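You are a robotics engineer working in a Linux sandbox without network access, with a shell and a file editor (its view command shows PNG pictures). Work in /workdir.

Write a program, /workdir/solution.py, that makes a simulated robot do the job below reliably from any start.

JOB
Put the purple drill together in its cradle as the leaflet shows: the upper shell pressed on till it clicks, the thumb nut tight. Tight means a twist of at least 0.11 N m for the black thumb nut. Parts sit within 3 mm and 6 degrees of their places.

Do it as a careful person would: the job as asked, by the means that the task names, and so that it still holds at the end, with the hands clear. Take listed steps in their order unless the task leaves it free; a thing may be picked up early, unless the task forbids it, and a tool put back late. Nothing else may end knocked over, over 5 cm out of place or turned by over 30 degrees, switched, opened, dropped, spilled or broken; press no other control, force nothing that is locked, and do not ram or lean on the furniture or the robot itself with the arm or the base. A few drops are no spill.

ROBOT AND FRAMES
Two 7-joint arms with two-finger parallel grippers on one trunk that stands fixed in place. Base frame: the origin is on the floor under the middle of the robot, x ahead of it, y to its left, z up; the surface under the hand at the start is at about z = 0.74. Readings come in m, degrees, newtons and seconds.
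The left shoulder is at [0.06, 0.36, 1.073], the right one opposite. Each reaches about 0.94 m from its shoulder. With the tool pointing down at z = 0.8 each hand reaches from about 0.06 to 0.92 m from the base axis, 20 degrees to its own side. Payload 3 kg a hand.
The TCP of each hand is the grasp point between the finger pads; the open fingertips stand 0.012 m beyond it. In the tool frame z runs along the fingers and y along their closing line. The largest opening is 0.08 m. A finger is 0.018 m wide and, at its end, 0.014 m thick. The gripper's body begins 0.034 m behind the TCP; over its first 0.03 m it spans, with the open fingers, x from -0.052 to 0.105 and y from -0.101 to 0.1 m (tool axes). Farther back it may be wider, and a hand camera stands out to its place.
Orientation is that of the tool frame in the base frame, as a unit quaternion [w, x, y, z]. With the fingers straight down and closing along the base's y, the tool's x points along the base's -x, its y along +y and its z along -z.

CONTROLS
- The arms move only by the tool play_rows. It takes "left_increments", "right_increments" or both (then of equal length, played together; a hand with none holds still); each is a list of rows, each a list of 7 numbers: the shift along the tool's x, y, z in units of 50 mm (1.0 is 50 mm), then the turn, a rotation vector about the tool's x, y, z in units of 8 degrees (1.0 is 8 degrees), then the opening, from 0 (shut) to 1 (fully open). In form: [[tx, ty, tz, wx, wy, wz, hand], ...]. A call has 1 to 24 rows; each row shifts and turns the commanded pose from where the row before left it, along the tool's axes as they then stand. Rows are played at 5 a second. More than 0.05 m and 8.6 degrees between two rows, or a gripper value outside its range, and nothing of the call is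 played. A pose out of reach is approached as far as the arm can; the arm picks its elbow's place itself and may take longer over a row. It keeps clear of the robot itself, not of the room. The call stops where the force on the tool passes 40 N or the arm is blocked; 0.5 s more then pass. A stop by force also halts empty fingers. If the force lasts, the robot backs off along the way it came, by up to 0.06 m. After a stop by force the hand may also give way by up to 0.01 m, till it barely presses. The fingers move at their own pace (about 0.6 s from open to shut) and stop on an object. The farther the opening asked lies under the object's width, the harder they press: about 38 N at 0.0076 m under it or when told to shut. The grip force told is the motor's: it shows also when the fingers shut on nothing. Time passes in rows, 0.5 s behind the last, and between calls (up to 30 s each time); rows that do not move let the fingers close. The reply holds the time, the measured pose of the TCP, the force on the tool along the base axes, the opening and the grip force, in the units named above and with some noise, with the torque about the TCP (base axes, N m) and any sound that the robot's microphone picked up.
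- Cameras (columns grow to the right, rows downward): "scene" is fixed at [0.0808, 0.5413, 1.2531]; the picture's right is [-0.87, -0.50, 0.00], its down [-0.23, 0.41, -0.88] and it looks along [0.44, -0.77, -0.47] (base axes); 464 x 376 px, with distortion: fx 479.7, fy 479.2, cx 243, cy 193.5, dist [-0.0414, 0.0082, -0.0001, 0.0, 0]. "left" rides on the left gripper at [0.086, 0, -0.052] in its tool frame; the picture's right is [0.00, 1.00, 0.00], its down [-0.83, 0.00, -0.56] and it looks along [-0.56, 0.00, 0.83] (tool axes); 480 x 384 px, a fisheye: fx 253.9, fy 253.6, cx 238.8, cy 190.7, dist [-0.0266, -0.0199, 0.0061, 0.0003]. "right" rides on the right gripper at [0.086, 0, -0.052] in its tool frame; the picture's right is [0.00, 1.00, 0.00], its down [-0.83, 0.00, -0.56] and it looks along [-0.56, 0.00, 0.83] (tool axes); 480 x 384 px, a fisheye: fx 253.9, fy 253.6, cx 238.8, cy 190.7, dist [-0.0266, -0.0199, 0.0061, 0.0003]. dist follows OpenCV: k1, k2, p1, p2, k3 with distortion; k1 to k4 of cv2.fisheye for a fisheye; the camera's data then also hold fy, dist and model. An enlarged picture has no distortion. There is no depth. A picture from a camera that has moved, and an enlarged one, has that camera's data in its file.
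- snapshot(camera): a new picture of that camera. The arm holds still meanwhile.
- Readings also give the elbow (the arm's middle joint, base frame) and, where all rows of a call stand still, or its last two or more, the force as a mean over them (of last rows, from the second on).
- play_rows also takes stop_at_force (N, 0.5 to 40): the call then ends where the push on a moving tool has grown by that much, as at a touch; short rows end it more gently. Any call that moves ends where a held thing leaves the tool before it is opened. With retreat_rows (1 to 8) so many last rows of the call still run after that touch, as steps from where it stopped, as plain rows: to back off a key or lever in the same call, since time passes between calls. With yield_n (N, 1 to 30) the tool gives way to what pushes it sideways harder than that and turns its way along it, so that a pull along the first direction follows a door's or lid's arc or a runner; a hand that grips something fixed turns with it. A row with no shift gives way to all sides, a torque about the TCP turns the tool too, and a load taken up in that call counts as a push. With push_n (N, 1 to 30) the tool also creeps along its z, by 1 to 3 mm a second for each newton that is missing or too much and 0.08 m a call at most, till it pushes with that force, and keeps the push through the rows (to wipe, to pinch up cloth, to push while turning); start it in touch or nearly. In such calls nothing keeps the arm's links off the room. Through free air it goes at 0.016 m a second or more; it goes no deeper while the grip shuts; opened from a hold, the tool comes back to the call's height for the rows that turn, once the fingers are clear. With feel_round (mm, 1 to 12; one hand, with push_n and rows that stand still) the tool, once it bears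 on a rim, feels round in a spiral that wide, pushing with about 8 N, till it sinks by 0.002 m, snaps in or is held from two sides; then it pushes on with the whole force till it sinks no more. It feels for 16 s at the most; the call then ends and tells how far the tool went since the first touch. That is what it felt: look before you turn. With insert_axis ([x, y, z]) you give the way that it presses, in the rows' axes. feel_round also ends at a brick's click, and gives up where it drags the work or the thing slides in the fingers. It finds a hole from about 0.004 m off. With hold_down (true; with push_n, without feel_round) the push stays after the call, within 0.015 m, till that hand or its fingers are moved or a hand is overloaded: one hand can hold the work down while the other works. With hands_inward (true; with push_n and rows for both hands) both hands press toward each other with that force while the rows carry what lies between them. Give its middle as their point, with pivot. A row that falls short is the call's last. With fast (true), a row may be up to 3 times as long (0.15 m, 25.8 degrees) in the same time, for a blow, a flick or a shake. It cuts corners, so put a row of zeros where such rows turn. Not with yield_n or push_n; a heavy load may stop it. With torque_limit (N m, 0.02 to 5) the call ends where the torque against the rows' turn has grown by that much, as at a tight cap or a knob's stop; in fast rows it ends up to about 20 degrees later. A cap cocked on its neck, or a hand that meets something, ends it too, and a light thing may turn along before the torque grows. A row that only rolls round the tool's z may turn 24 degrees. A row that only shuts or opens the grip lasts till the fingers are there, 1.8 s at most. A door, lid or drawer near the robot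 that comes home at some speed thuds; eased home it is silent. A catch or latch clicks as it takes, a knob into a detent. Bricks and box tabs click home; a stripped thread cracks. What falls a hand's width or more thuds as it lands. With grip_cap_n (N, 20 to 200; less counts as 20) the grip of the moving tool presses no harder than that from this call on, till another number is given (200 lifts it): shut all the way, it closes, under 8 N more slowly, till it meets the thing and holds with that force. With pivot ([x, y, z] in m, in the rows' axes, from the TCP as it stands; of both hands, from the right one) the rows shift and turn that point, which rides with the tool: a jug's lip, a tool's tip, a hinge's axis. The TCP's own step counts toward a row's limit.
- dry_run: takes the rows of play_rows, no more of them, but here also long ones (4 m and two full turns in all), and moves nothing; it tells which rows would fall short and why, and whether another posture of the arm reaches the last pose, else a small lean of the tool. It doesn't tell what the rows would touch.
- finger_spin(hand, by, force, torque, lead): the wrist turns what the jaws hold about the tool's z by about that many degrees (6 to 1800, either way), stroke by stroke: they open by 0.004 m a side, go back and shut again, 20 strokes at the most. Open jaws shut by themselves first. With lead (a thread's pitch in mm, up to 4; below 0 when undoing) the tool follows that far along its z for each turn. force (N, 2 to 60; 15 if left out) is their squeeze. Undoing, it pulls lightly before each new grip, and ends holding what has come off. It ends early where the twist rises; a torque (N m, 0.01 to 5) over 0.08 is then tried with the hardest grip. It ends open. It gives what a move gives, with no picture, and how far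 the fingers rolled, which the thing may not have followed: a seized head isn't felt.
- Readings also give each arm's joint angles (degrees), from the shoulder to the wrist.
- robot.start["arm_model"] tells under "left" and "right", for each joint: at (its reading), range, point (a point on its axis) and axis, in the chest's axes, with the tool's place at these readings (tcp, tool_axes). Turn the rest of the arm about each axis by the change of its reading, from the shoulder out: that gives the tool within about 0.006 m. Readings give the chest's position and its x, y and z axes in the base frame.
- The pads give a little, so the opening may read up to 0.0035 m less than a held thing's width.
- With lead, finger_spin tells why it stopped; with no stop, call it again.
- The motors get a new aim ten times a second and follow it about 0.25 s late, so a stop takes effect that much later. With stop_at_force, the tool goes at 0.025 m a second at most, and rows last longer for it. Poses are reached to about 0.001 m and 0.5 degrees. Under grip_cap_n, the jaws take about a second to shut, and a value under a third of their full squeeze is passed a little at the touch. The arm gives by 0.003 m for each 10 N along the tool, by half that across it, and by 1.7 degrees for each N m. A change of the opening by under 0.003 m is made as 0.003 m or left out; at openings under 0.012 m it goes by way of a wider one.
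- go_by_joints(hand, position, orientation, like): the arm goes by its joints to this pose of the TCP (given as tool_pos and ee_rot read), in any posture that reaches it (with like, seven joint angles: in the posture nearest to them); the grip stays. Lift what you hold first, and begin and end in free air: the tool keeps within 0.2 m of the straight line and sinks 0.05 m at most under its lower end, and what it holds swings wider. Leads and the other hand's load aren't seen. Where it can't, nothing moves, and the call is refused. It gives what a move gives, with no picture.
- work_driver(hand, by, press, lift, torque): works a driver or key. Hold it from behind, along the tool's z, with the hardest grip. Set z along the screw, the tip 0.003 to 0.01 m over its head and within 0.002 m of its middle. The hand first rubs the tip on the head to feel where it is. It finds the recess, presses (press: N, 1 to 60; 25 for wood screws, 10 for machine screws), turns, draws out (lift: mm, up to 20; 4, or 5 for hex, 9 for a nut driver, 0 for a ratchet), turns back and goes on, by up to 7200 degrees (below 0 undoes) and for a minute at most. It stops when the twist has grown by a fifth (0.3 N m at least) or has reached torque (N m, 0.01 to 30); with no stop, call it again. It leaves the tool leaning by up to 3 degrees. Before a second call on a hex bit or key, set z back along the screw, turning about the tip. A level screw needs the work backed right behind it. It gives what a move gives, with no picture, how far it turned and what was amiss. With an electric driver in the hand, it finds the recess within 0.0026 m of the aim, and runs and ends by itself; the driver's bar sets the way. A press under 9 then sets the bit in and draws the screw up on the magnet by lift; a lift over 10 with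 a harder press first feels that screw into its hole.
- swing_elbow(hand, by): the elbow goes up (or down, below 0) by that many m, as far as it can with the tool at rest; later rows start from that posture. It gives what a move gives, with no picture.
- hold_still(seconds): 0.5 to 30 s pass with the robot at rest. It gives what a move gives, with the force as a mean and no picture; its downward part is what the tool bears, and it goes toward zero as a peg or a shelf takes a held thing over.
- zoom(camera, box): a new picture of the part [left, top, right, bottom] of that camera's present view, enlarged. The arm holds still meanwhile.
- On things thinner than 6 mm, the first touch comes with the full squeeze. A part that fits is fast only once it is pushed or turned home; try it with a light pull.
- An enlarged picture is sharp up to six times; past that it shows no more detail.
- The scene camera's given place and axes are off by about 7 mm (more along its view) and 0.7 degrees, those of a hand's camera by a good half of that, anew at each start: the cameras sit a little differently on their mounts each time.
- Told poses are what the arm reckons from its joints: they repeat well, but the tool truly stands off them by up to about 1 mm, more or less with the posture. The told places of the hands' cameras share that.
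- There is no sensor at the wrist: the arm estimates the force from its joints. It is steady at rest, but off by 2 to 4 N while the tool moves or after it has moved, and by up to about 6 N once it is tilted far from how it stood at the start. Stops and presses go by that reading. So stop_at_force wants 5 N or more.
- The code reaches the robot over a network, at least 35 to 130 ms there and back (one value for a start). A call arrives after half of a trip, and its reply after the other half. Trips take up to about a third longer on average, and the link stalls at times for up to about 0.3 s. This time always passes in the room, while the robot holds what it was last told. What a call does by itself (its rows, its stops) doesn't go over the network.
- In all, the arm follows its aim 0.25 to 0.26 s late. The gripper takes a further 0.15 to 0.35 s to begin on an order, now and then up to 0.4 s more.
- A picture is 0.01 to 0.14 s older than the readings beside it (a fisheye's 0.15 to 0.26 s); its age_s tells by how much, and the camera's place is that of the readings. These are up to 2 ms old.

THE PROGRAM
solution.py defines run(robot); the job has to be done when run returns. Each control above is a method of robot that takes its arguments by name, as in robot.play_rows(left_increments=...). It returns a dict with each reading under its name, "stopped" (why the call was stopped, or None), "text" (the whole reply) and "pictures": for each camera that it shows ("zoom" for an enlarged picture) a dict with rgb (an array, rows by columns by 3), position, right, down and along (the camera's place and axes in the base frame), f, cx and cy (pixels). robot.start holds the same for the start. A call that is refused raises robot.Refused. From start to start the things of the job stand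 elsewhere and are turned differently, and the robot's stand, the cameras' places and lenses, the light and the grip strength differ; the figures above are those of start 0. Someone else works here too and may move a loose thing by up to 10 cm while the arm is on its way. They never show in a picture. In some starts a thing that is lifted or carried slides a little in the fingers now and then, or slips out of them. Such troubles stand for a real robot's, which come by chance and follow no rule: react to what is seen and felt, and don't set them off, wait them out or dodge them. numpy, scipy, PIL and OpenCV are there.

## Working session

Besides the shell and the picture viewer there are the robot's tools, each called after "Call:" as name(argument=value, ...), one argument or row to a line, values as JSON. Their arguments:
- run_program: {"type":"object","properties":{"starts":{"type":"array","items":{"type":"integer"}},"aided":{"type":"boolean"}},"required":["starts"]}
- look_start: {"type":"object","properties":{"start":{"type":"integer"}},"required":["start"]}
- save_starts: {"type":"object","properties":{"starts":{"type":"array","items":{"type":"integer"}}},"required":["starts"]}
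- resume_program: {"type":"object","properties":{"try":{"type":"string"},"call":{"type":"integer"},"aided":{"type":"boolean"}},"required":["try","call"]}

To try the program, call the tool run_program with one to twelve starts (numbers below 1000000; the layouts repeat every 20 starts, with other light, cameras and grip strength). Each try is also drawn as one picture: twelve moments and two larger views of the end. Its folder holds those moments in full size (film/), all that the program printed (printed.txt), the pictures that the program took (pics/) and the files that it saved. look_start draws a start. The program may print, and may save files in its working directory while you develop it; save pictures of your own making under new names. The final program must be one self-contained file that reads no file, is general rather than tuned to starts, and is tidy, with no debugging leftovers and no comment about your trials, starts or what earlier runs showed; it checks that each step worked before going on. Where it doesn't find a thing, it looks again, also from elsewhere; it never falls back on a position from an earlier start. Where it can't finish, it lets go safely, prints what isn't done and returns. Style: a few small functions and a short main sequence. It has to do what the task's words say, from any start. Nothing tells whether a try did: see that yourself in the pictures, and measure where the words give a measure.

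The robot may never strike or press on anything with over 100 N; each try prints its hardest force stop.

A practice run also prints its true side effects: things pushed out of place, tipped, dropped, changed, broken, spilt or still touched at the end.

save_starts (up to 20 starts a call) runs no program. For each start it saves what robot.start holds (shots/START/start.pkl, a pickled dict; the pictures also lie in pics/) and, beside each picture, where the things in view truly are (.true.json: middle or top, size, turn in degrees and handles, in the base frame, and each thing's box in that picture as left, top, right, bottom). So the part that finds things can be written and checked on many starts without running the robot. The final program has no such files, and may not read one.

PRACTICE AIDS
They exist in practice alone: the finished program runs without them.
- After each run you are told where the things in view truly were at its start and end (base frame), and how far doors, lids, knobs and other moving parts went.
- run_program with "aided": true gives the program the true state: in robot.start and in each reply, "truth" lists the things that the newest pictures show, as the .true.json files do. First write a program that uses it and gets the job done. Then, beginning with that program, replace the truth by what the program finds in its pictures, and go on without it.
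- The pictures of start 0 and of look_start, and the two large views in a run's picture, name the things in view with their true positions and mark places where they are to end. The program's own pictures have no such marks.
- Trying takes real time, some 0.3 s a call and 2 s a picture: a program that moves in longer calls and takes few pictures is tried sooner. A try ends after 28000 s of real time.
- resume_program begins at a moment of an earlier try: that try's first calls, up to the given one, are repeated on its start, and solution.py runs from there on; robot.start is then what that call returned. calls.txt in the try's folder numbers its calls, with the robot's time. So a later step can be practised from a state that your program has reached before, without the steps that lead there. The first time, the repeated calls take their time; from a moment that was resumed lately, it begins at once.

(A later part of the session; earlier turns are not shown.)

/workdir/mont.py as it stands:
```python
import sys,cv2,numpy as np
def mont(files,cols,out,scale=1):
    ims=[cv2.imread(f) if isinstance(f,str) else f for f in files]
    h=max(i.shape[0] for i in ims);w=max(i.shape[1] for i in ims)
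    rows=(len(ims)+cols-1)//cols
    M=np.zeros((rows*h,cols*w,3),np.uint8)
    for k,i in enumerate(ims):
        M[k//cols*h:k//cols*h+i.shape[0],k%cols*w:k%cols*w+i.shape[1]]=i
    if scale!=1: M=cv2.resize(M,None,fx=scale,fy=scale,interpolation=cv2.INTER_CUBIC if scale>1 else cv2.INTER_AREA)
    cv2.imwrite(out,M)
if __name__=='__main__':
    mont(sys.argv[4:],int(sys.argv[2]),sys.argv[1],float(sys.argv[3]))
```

```bash
cd /workdir && awk '/#64[0-9] |#65[0-9] |#66[0-9] |#67[0-2] |#71[0-9] |#72[0-9] |#73[0-4] /' runs/025_start5/log.txt | cut -c1-200 | grep -v "search"; grep "inspect.*board" runs/025_start{5,13}/log.txt | cut -c1-190; cat > fm.py <<'E'
import cv2,sys
from mont import mont
run,size,cols=sys.argv[1],int(sys.argv[2]),int(sys.argv[3]); T=[]
for k in sys.argv[4:]:
    r=run
    if ':' in k: r,k=k.split(':'); r=run.split('start')[0]+'start'+r
    i=cv2.imread(f'runs/{r}/fit{int(k):03d}.jpg')
    T+=[i[:,j*400:j*400+400] for j in range(3)] if i.shape[1]==1200 else [i]
mont([cv2.resize(i,(size,size*i.shape[0]//i.shape[1]),interpolation=cv2.INTER_AREA) for i in T],cols,'tmp/m.png')
E
python fm.py 025_start5 480 3 69 71 72 73 13:87 13:88
```

```text
  #646 [876s] take upper shell
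    #651 sight64 [-0.1 -0.1  0.2 -0.   0.  -0.1] [0.69, 0.69, 0.69, 0.69, 0.65, 0.41, 0.39] err [-1.1 -0.1 -0.4] yaw -0.6 tilt 0
    #656 settle [-0.2 -0.1 -0.4 -0.5  0.   0. ]
    #657 play_rows {'stop_at_force': 9} STOP: None F [0.3, 0.1, 1.2] pos [0.6694, 0.2313, 0.7549] op 0.0562 []
    #664 settle [-0.4  0.1 -0.6 -0.  -0.1 -0.1]
    #667 fit65 UPPER_SHELL moved [-0.3 -0.1  0.2  0.2 -0.  -0.2] merit 0.68
    #667 fit66 UPPER_SHELL moved [ 0.1 -0.   0.3  0.  -0.3 -0.1] merit 0.68
#668 [888s] recover
  #670 play_rows {} STOP: the held thing left the tool; the commanded pose is now the measured o F [-0.2, -0.4, 0.9] pos [0.399, -0.4497, 1.0698] op 0.0259 []
#672 [890s] place upper shell
  #672 [890s] locate upper shell
    #672 [890s] find upper shell
    #710 fit69 UPPER_SHELL moved [ 0.3 -0.2  0.2  0.   0.  -0.8] merit 0.58
    #710 fit70 UPPER_SHELL moved [-0.  -0.2  0.7 -0.1  0.  -0.4] merit 0.65
  #711 [934s] put_in upper shell
    #716 hold71 same [ 0.1 -0.  -0.1 -0.2  0.1  0. ] upper shell shift 0.16 [0.65, 0.65, 0.65, 0.65, 0.49, 0.65, 0.64] op 42.9
    #718 fit72 LOWER_SHELL moved [ 0.  0.  0.  0. -0.  0.] merit 0.00
    #730 settle [ 0.2  0.3 -0.1  0.2 -0.2  0. ]
    #731 play_rows {'stop_at_force': 7} STOP: the force on the tool changed by as much as was asked; the commanded p F [0.3, 0.8, 2.4] pos [0.6508, 0.0623, 0.834] op 0.0429 []
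    #734 hold73 SLID [ 1.2 -0.   0.6 -1.1 -7.5 -0.3] upper shell shift 8.45 [0.31, 0.68, 0.68, 0.67, 0.67, 0.62, 0.68] op 42.9
runs/025_start5/log.txt:    #549 inspect50 speed board [-0.4 -1.5  2.2 -1.7 -0.3 -0.5] 0.86 NOTSIT err [150.4 162.   30.1] yaw 178.4 tilt 0
runs/025_start5/log.txt:    #557 inspect51 speed board [-0.3  0.4 -0.3 -0.9 -0.4 -0.6] 0.75  err [152.4 161.9  27.6] yaw 178.2 tilt 0
runs/025_start13/log.txt:    #602 inspect55 speed board [ 0.8 -2.4  1.4 -1.1 -0.3  0.4] 0.76 NOTSIT err [-0.9 -0.2  0.5] yaw -179.5 tilt 0
runs/025_start13/log.txt:    #610 inspect56 speed board [-0.4 -0.3 -1.1  1.  -1.4  0.2] 0.74  err [ 0.1  1.1 -2. ] yaw -179.7 tilt 0
```

View /workdir/tmp/m.png

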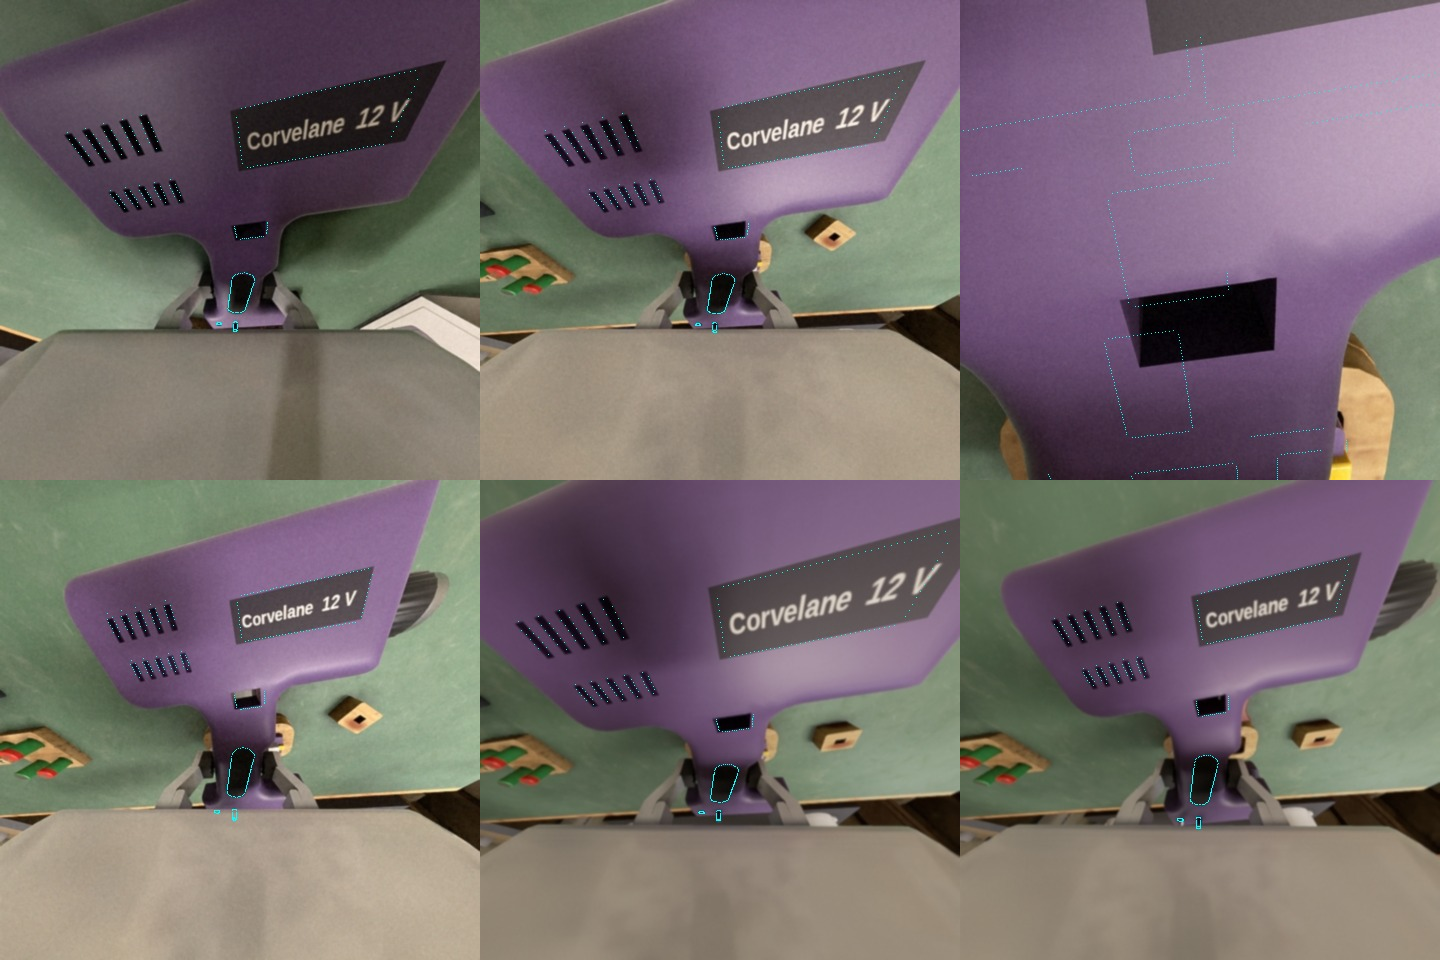

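```bash
cd /workdir && ls && wc -l src/*.py && cat src/a_geometry.py src/b_models.py
```

```text
base.py
dev.py
ex1.py
fm.py
lg
lg2
m1.py
m2.py
m3.py
m4.py
m5.py
m6.py
mk
mkdata.py
mont.py
off.py
opt.py
orb.py
pic.py
pics
runs
shots
sm
solution.py
src
src_bak1
src_bak2
src_bak3
start0
sub.py
t1.py
t10.py
t11.py
t12.py
t13.py
t14.py
t15.py
t16.py
t17.py
t18.py
t19.py
t2.py
t20.py
t21.py
t22.py
t23.py
t3.py
t4.py
t5.py
t6.py
t7.py
t8.py
t9.py
tmp
  212 src/a_geometry.py
  158 src/b_models.py
  300 src/c_vision.py
  165 src/d_arm.py
  496 src/e_bench.py
  285 src/f_job.py
  131 src/z_dev.py
 1747 total
"""Put the purple drill together in its cradle.

Lengths are in mm and angles in degrees. A pose is a 4 x 4 matrix in the base frame.
Every part has a small 3-D model. It is found by its colours, measured by fitting the
model's edges to enlarged hand-camera pictures, and measured again in the fingers.
"""
from dataclasses import dataclass, replace
from functools import cache
from itertools import product

import cv2
import numpy as np
from numpy.linalg import inv, norm
from scipy.linalg import block_diag
from scipy.ndimage import maximum_filter
from scipy.optimize import least_squares
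from scipy.spatial import ConvexHull, KDTree
from scipy.spatial.transform import Rotation


class Mishap(Exception):
    """A step went wrong and may be tried again."""


# ---------------------------------------------------------------- geometry

def frame(x=0, y=0, z=0, rx=0, ry=0, rz=0):
    """The pose with this shift and this rotation vector."""
    pose = np.eye(4)
    pose[:3, :3] = cv2.Rodrigues(np.radians([rx, ry, rz], dtype=float))[0]
    pose[:3, 3] = x, y, z
    return pose


def unframe(pose):
    return np.r_[pose[:3, 3], Rotation.from_matrix(pose[:3, :3]).as_rotvec(degrees=True)]


def moved(pose, points):
    return points @ pose[:3, :3].T + pose[:3, 3]


def raised(pose, height):
    return frame(z=height) @ pose


def apart(a, b):
    """Distance and angle between two poses."""
    step = unframe(inv(a) @ b)
    return norm(step[:3]), norm(step[3:])


def tilt_of(pose):
    return np.degrees(np.arccos(np.clip(pose[2, 2], -1, 1)))


def box(x0, x1, y0, y1, z0, z1):
    return np.array(list(product((x0, x1), (y0, y1), (z0, z1))), float)


def ring(x, y, z, radius, start=0, end=360):
    a = np.radians(np.linspace(start, end, round((end - start) / 9) + 1))
    return np.c_[x + radius * np.cos(a), y + radius * np.sin(a), np.full(len(a), z)]


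def rod(x0, x1, radius, end_radius=None):
    """A cylinder or cone along x."""
    return np.vstack([ring(0, 0, x0, radius), ring(0, 0, x1, end_radius or radius)])[:, [2, 0, 1]]


def post(x, y, radius, z0, z1):
    return np.vstack([ring(x, y, z0, radius), ring(x, y, z1, radius)])


def prism(corners, z0, z1):
    return np.array([(x, y, z) for x, y in corners for z in (z0, z1)], float)


def slab(x0, x1, y0, y1, z0, z1, radius):
    """A box with round upright corners."""
    return np.vstack([post(x, y, radius, z0, z1)
                      for x in (x0 + radius, x1 - radius) for y in (y0 + radius, y1 - radius)])


def line(z, *corners):
    return np.array([(x, y, z) for x, y in corners], float)


def rectangle(x0, x1, y0, y1, z):
    return line(z, (x0, y0), (x1, y0), (x1, y1), (x0, y1), (x0, y0))


def skin(solid, step=3):
    """Points all over the surface of a convex solid."""
    points = []
    for a, b, c in solid[ConvexHull(solid).simplices]:
        n = int(max(norm(a - b), norm(b - c), norm(c - a)) / step) + 1
        i, j = np.triu_indices(n + 1)
        points.append(a + np.outer(j / n, b - a) + np.outer(i / n, c - b))
    points = np.vstack(points)
    return points[np.unique(np.round(points / (0.5 * step)), axis=0, return_index=True)[1]]


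class Solid:
    """A coloured convex body: its corners, its faces (outward normal and offset) and a ball around it."""

    def __init__(self, colour, corners, faces=None):
        self.colour, self.corners = colour, corners
        self.faces = np.unique(ConvexHull(corners).equations.round(5), axis=0) if faces is None else faces
        self.centre = corners.mean(0)
        self.radius = norm(corners - self.centre, axis=1).max()

    def at(self, pose):
        return Solid(self.colour, moved(pose, self.corners), self.faces @ inv(pose))


def hidden(points, eye, solids):
    """Which points lie behind one of these solids, seen from eye."""
    covered = np.zeros(len(points), bool)
    rays = (points - eye) / norm(points - eye, axis=1, keepdims=True)
    for solid in solids:
        way = solid.centre - eye
        near = np.flatnonzero(way @ way - (rays @ way) ** 2 < solid.radius ** 2)
        normals, offsets = solid.faces[:, :3], solid.faces[:, 3] + 0.05
        here, there = points[near] @ normals.T + offsets, normals @ eye + offsets
        cut = here / (here - there + 1e-12)
        enter = np.where((here > 0) & (there < 0), cut, 0).max(1)
        leave = np.where((here < 0) & (there > 0), cut, 1).min(1)
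        covered[near] |= (enter < leave) & ~((here > 0) & (there > 0)).any(1)
    return covered


def hull_edges(solid):
    """Each edge of a convex solid with the normals of the two faces that meet there."""
    hull = ConvexHull(solid)
    normals = hull.equations[:, :3]
    for face, k in product(range(len(normals)), range(3)):
        other = hull.neighbors[face, k]
        if other > face and normals[face] @ normals[other] < 0.9999:
            yield *solid[np.delete(hull.simplices[face], k)], normals[face], normals[other]


class Shape:
    """Coloured convex solids. Those in `crisp` show their edges, rounded by a radius; so do the lines in `marks`."""

    def __init__(self, crisp=(), soft=(), marks=()):
        self.solids = [Solid(*solid[:2]) for solid in (*soft, *crisp)]
        self.colours = sorted({solid.colour for solid in self.solids})
        self.corners = np.vstack([solid.corners for solid in self.solids])
        self.length = np.ptp(self.corners, axis=0).max()
        self.skin = np.vstack([skin(solid.corners) for solid in self.solids])
        edges = [(*edge, edge[2] @ edge[3] < 0.9, radius) for _, solid, radius in crisp for edge in hull_edges(solid)]
        for mark in marks:
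            facing = np.array([0, 0, np.copysign(1, mark[0, 2])])
            edges += [(a, b, facing, facing, True, 0) for a, b in zip(mark, mark[1:])]
        samples = []
        for a, b, *rest in edges:
            length = norm(b - a)
            margin, n = (max(1, rest[-1]) / length if length > 6 else 0), max(1, int(length / 1.2))
            samples += [(a + (b - a) * (margin + (1 - 2 * margin) * (i + 0.5) / n), (b - a) / length, *rest)
                        for i in range(n)]
        self.points, self.tangents, self.one, self.other, self.sharp, self.radii = map(np.array, zip(*samples))

    def edges_from(self, eye):
        """The edge points that can be seen from eye, and their directions."""
        one, other = (((eye - self.points) * normal).sum(1) > 0 for normal in (self.one, self.other))
        shown = np.flatnonzero((one != other) | (one & self.sharp))
        shown = shown[~hidden(self.points[shown], eye, self.solids)]
        points, tangents, out = self.points[shown], self.tangents[shown], (self.one + self.other)[shown]
        across = np.cross(tangents, points - eye)
        bulge = np.where((one != other)[shown, None], across * (across * out).sum(1, keepdims=True), out)
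        inward = 2 * out / (out ** 2).sum(1, keepdims=True)
        return points + self.radii[shown, None] * (bulge / norm(bulge, axis=1, keepdims=True) - inward), tangents

    def at(self, pose):
        return [solid.at(pose) for solid in self.solids]

    def bottom(self, pose):
        return moved(pose, self.corners)[:, 2].min()


def extents(pose, boxes):
    """The least and the greatest x, y, z of each box (x0, x1, y0, y1, z0, z1 about pose)."""
    middle = moved(pose, (boxes[:, 1::2] + boxes[:, ::2]) / 2)
    half = (boxes[:, 1::2] - boxes[:, ::2]) / 2 @ np.abs(pose[:3, :3]).T
    return middle - half, middle + half


def within(points, low, high):
    for axis in 2, 0, 1:
        points = points[(points[:, axis] > low[axis]) & (points[:, axis] < high[axis])]
    return points


def clearance(pose, boxes, points, most=12.5):
    """The least distance from the boxes about pose to the points; below 0 inside."""
    lows, highs = extents(pose, boxes)
    points = within(points, lows.min(0) - most, highs.max(0) + most)
    for limits, low, high in zip(boxes, lows, highs):
        near = (within(points, low - most, high + most) - pose[:3, 3]) @ pose[:3, :3]
        if len(near):
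            outside = np.maximum(limits[::2] - near, near - limits[1::2])
            most = min(most, (norm(np.maximum(outside, 0), axis=1) + np.minimum(outside.max(1), 0)).min())
        if most < 0:
            break
    return most


def tops(points, step=2):
    """The highest of these points in each little square."""
    points = points[np.argsort(-points[:, 2])]
    return points[np.unique(np.floor(points[:, :2] / step) @ [1e4, 1], return_index=True)[1]]

# ---------------------------------------------------------------- the drill
# The lower shell's frame lies in its top face, x toward the chuck and y toward the head.

SHELL_HEIGHT = 39
STUD = (-46, -78.5)
HEAD = slab(-69, 69, 40.5, 98.5, 0, 1, 6)[:, :2]
FOOT = slab(-62, 47, -98.5, -58.5, 0, 1, 6)[:, :2]
NECK = [(-30, 41), (20, 41), (20, 3), (9, -11), (-30, 18)]
HANDLE = [(-30, 18), (10, -5), (2.5, -59), (-44, -59)]

LOWER_SHELL = Shape(
    crisp=[('grey', post(*STUD, 2.45, 0, 48.5), 0)],
    soft=[('wood', slab(-88.5, 88, 21, 118, -38, -9, 28)), ('wood', box(70, 112, 30, 109, -38, -9)),
          ('wood', slab(-81, 66.5, -118, -39, -38, -9, 24)),
          ('wood', prism([(-49, 22), (39, 22), (39, -5), (25, -40), (-59, -40)], -38, -9)),
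          *[('purple', prism(outline, -9, 0)) for outline in (HEAD, FOOT, NECK, HANDLE)]],
    marks=[line(0, (4.6, 63), (4.6, 50.9), (-60.6, 50.9), (-60.6, 88.1), (4.6, 88.1), (4.6, 76)),
           line(0, (7.9, 63), (7.9, 46.9), (61.6, 46.9), (61.6, 57)),
           line(0, (7.9, 76), (7.9, 92.1), (61.6, 92.1), (61.6, 82)),
           rectangle(-11.6, 13.6, 34.4, 44.6, 0), rectangle(-29.6, -6.4, -53.1, -11.9, 0),
           line(0, (9.6, 31.1), (-19.6, 31.1), (-19.6, -2.1), (9.6, -2.1), (9.6, 6)),
           line(0, (-26, -92.1), (-31.6, -92.1), (-31.6, -70.9), (7.6, -70.9), (7.6, -92.1), (2, -92.1)),
           line(0, (39.6, -68.9), (22.4, -68.9), (22.4, -88.1), (39.6, -88.1)),
           line(0, (-54, 98.5), (62, 98.5)), line(0, (-69, 56), (-69, 84)),
           line(0, (69, 46), (69, 57)), line(0, (69, 82), (69, 92)),
           line(0, (30, 40.5), (62, 40.5)), line(0, (-54, 40.5), (-38, 40.5)),
           line(0, (12, -58.5), (40, -58.5)), line(0, (-62, -92), (-62, -65)),
           line(0, (-54, -98.5), (-27, -98.5)), line(0, (3, -98.5), (40, -98.5)),
           line(0, (47, -72), (47, -64)), line(0, (47, -93), (47, -85))])

GEARBOX = Shape(crisp=[
    ('grey', box(-68.5, -62.5, -22, -5.4, -22, 22), 0.5), ('grey', box(-68.5, -62.5, 5.4, 22, -22, 22), 0.5),
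    ('grey', box(-62.5, -56.5, -22, 22, -22, 22), 0.5), ('grey', rod(-56.5, -16.2, 22), 0.6),
    ('grey', rod(-30.4, -26.3, 22.2), 0), ('grey', rod(-16.2, -6.4, 11), 0), ('black', rod(-6.4, 15.7, 21.3), 0),
    ('black', rod(19.6, 51.6, 19.2), 0), ('grey', np.vstack([rod(51.6, 60, 19, 17.4), rod(60, 68.6, 17.4, 11.5)]), 0)])

MOTOR = Shape(crisp=[
    ('black', rod(-35.8, -31.2, 16.1), 0.5), ('steel', rod(-31.2, 24, 18), 0.9), ('steel', rod(-15, 11.1, 18.3), 0),
    ('black', box(24, 28, -18, 18, -18, 18), 1), ('yellow', rod(28, 35.1, 3.9), 0)],
    marks=[rectangle(-27.9, -20.9, -4, 4, 18.1)])

TRIGGER = Shape(crisp=[('black', box(-14, 14, -16, 16, -12, 12), 1.1), ('red', box(13, 38.6, -8.2, 13.1, -6.4, 6.4), 1.4)],
                soft=[('grey', box(-10, 10, -11, 11, 11.8, 11.9))], marks=[rectangle(-10, 10, -11, 11, 12.2)])

SLIDER_BARS = [('red', box(-7, 7, -4.45, 4.45, -27, 27), 1.9), ('red', box(-12, 12, -4.5, 4.5, -5, 5), 1.1)]
STAND_BLOCK = ('wood', slab(-25, 25, -20, 20, -29, -5, 4), 0)
SLIDER, STAND, SLIDER_IN_STAND = Shape(SLIDER_BARS), Shape([STAND_BLOCK]), Shape([STAND_BLOCK, *SLIDER_BARS])

BOARD = Shape(crisp=[('green', box(-11, 11, -20, 20, -11, 3), 0.7),
                     *[('grey', box(-10, 10, 4.5 * k - 1, 4.5 * k + 1, 2.8, 11), 0) for k in range(-4, 5)]])

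LIGHT = Shape(crisp=[('grey', box(-8, 8, -9, 9, -10, 10), 0.8), ('yellow', box(7, 18, -5, 5, -4.8, 4.8), 1.7)])

CONTACTS = Shape(crisp=[('blue', box(-19, 19, -10, 10, -11, 11), 1),
                        *[('yellow', box(x - 0.9, x + 0.9, -25, -10, -5, 5), 0) for x in (-10, 10)]])

UPPER_SHELL = Shape(
    crisp=[('purple', post(-27, -78.5, 2.2, 20.2, 27.4), 0)],
    soft=[('purple', np.vstack([prism(outline, 0, top - 8), prism(0.86 * (outline - np.mean(outline, 0))
                                                                  + np.mean(outline, 0), top - 1, top)]))
          for outline, top in ((HEAD, 26), (FOOT, 20), (np.array(NECK), 20), (np.array(HANDLE), 20))],
    marks=[rectangle(0.2, 46, 65.1, 78.9, 26.15), ring(*STUD, 20.4, 2.95),
           np.array([(-6.6, 34.4, 23.3), (8.6, 34.4, 23.3), (8.6, 44.6, 25.6), (-6.6, 44.6, 25.6), (-6.6, 34.4, 23.3)]),
           np.vstack([ring(-8.4, -4.3, 20.2, 8.35, -16, 164), ring(-20.4, -46.4, 20.2, 8.35, 164, 344),
                      ring(-8.4, -4.3, 20.2, 8.35, -16, -7)[:1]]),
           *[rectangle(x - 51.3, x - 48.9, y - 3.6, y + 3.6, 26.1) for x in range(0, 25, 6) for y in (61.8, 78)]])

HOLDER = Shape(crisp=[('orange', slab(-32, 32, -9, 9, -6, 6, 5), 0)],
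               marks=[*(ring(x, 0, z, 3.2) for x in (-23, -4) for z in (-6, 6)),
                      line(6, (20.4, -2.8), (4, -2.8), (4, 2.8), (20.4, 2.8))])

NUT = Shape(crisp=[('black', post(0, 0, 10.95, -3.6, 9), 0), ('black', post(0, 0, 5.5, -9, -3.6), 0)],
            marks=[ring(0, 0, 9, 3.65), ring(0, 0, -9, 3.65)])


@dataclass
class Grip:
    """The fingers close along the part's y, turned by yaw, and reach past point by one of the depths.

    If need be they may stand to the side by up to slide. On a round grip they may roll about point.
    """
    point: tuple
    yaw: float
    width: float
    depths: tuple
    cost: float = 0
    slide: float = 0
    round: bool = False


@dataclass(eq=False)
class Part:
    """A part, its seat in the lower shell's frame, and where it is now.

    It goes into its seat from the height entry, and may be let go up to drop above it.
    Till it is pressed or screwed home, it stands proud by so much.
    It looks the same after each of its turns about z, and after each of its flips about x and y.
    While it is upset, it may lie anyhow and its pose is only a guess.
    """
    name: str
    shape: Shape
    seat: tuple
    entry: float
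    drop: float
    grips: list
    turns: tuple = (0,)
    flips: tuple = ()
    proud: float = 0
    pose: np.ndarray = None
    upset: bool = False
    seated: bool = False
    tried_grips: tuple = ()

    def likenesses(self):
        return [frame(0, 0, 0, *flip) @ frame(rz=turn) for flip in ((0, 0), *self.flips) for turn in self.turns]

    def rests(self):
        """The different ways in which the part can lie on a level of height 0, the upright one first."""
        found = []
        for rx, ry in (0, 0), (180, 0), (90, 0), (-90, 0), (0, 90), (0, -90):
            rest = frame(rx=rx, ry=ry)
            known = any((rest @ same)[2, :3] @ other[2, :3] > 0.9 for same in self.likenesses() for other in found)
            if not known and np.ptp(moved(rest, self.shape.corners)[:, 2]) < 60:
                found.append(raised(rest, -self.shape.bottom(rest)))
        return found


def drill_parts():
    """The parts in the leaflet's order."""
    return [
        Part('gearbox', GEARBOX, (77, 69.5, 0), 22, 14,
             [Grip((4.5, 0, 0), 0, 43, (6, 4), 0, round=True), Grip((31, 0, 0), 0, 38, (6, 4), 12, round=True),
              Grip((-42, 0, 0), 0, 44, (6, 4), 16, round=True)], flips=((180, 0),)),
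        Part('motor', MOTOR, (-24, 69.5, 0), 26, 17,
             [Grip((-2, 0, 0), 0, 36.2, (5.5, 4), 0, 14, round=True), Grip((-0.4, 0, 10), 90, 71, (18,), 30)],
             flips=((90, 0), (180, 0), (-90, 0))),
        Part('trigger switch', TRIGGER, (-5, 14.5, 0), 12, 5,
             [Grip((0, 0, 12), 0, 32, (10.5, 8), 0, 12), Grip((26, 2.5, 6), 0, 21.3, (10,), 20),
              Grip((12.5, 2.5, 12), 90, 53, (17,), 20, 8)]),
        Part('direction slider', SLIDER, (1, 39.5, 0), 27, 4,
             [Grip((0, y, 27), 90, 14, (13, 10), 0) for y in (-3, 3)]
             + [Grip((x, 0, 27), 0, 9.2, (7,), 15) for x in (-3, 3)], (0, 180), ((180, 0),)),
        Part('speed board', BOARD, (-18, -32.5, 0), 11, 4,
             [Grip((0, 0, 11), 90, 20, (7,), 0, 16), Grip((0, 0, 11), 0, 40, (17, 14), 10, 12)], (0, 180)),
        Part('work light', LIGHT, (31, -78.5, 0), 10, 4,
             [Grip((0, 0, 9.8), 0, 18.2, (8.5,), 0, 11), Grip((5, 0, 9.8), 90, 26, (15, 12), 15, 9)], flips=((180, 0),)),
        Part('contact block', CONTACTS, (-12, -81.5, 0), 11, 4,
             [Grip((0, 0, 10.7), 0, 20.2, (5,), 0, 18), Grip((0, 0, 10.7), 90, 38, (17, 12), 10, 12)], flips=((0, 180),)),
        Part('upper shell', UPPER_SHELL, (0, 0, 0), 49, 0,
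             [Grip((-14.5, -20, 20), 81, 44, (17,)), Grip((-17.5, -38, 20), 81, 45, (17,), 8),
              Grip((28, -78.5, 20), 0, 40, (17,), 30), Grip((-48, 69.5, 20), 0, 58, (17,), 30),
              Grip((42, 69.5, 20), 0, 58, (17,), 30)], proud=3),
        Part('bit holder', HOLDER, (-23, -78.5, 27.1), 28, 3,
             [Grip((x, 0, 6), 0, 18, (10, 7), abs(x - 6) / 3, 8) for x in (6, 20, -12)]
             + [Grip((0, 0, 6), 90, 64, (10,), 15, 6)]),
        Part('thumb nut', NUT, (*STUD, 42.8), 15.5, 7,
             [Grip((0, 0, 9), yaw, 22, (10,), 0, 4) for yaw in range(0, 180, 15)], tuple(range(0, 360, 15)), proud=6)]
```

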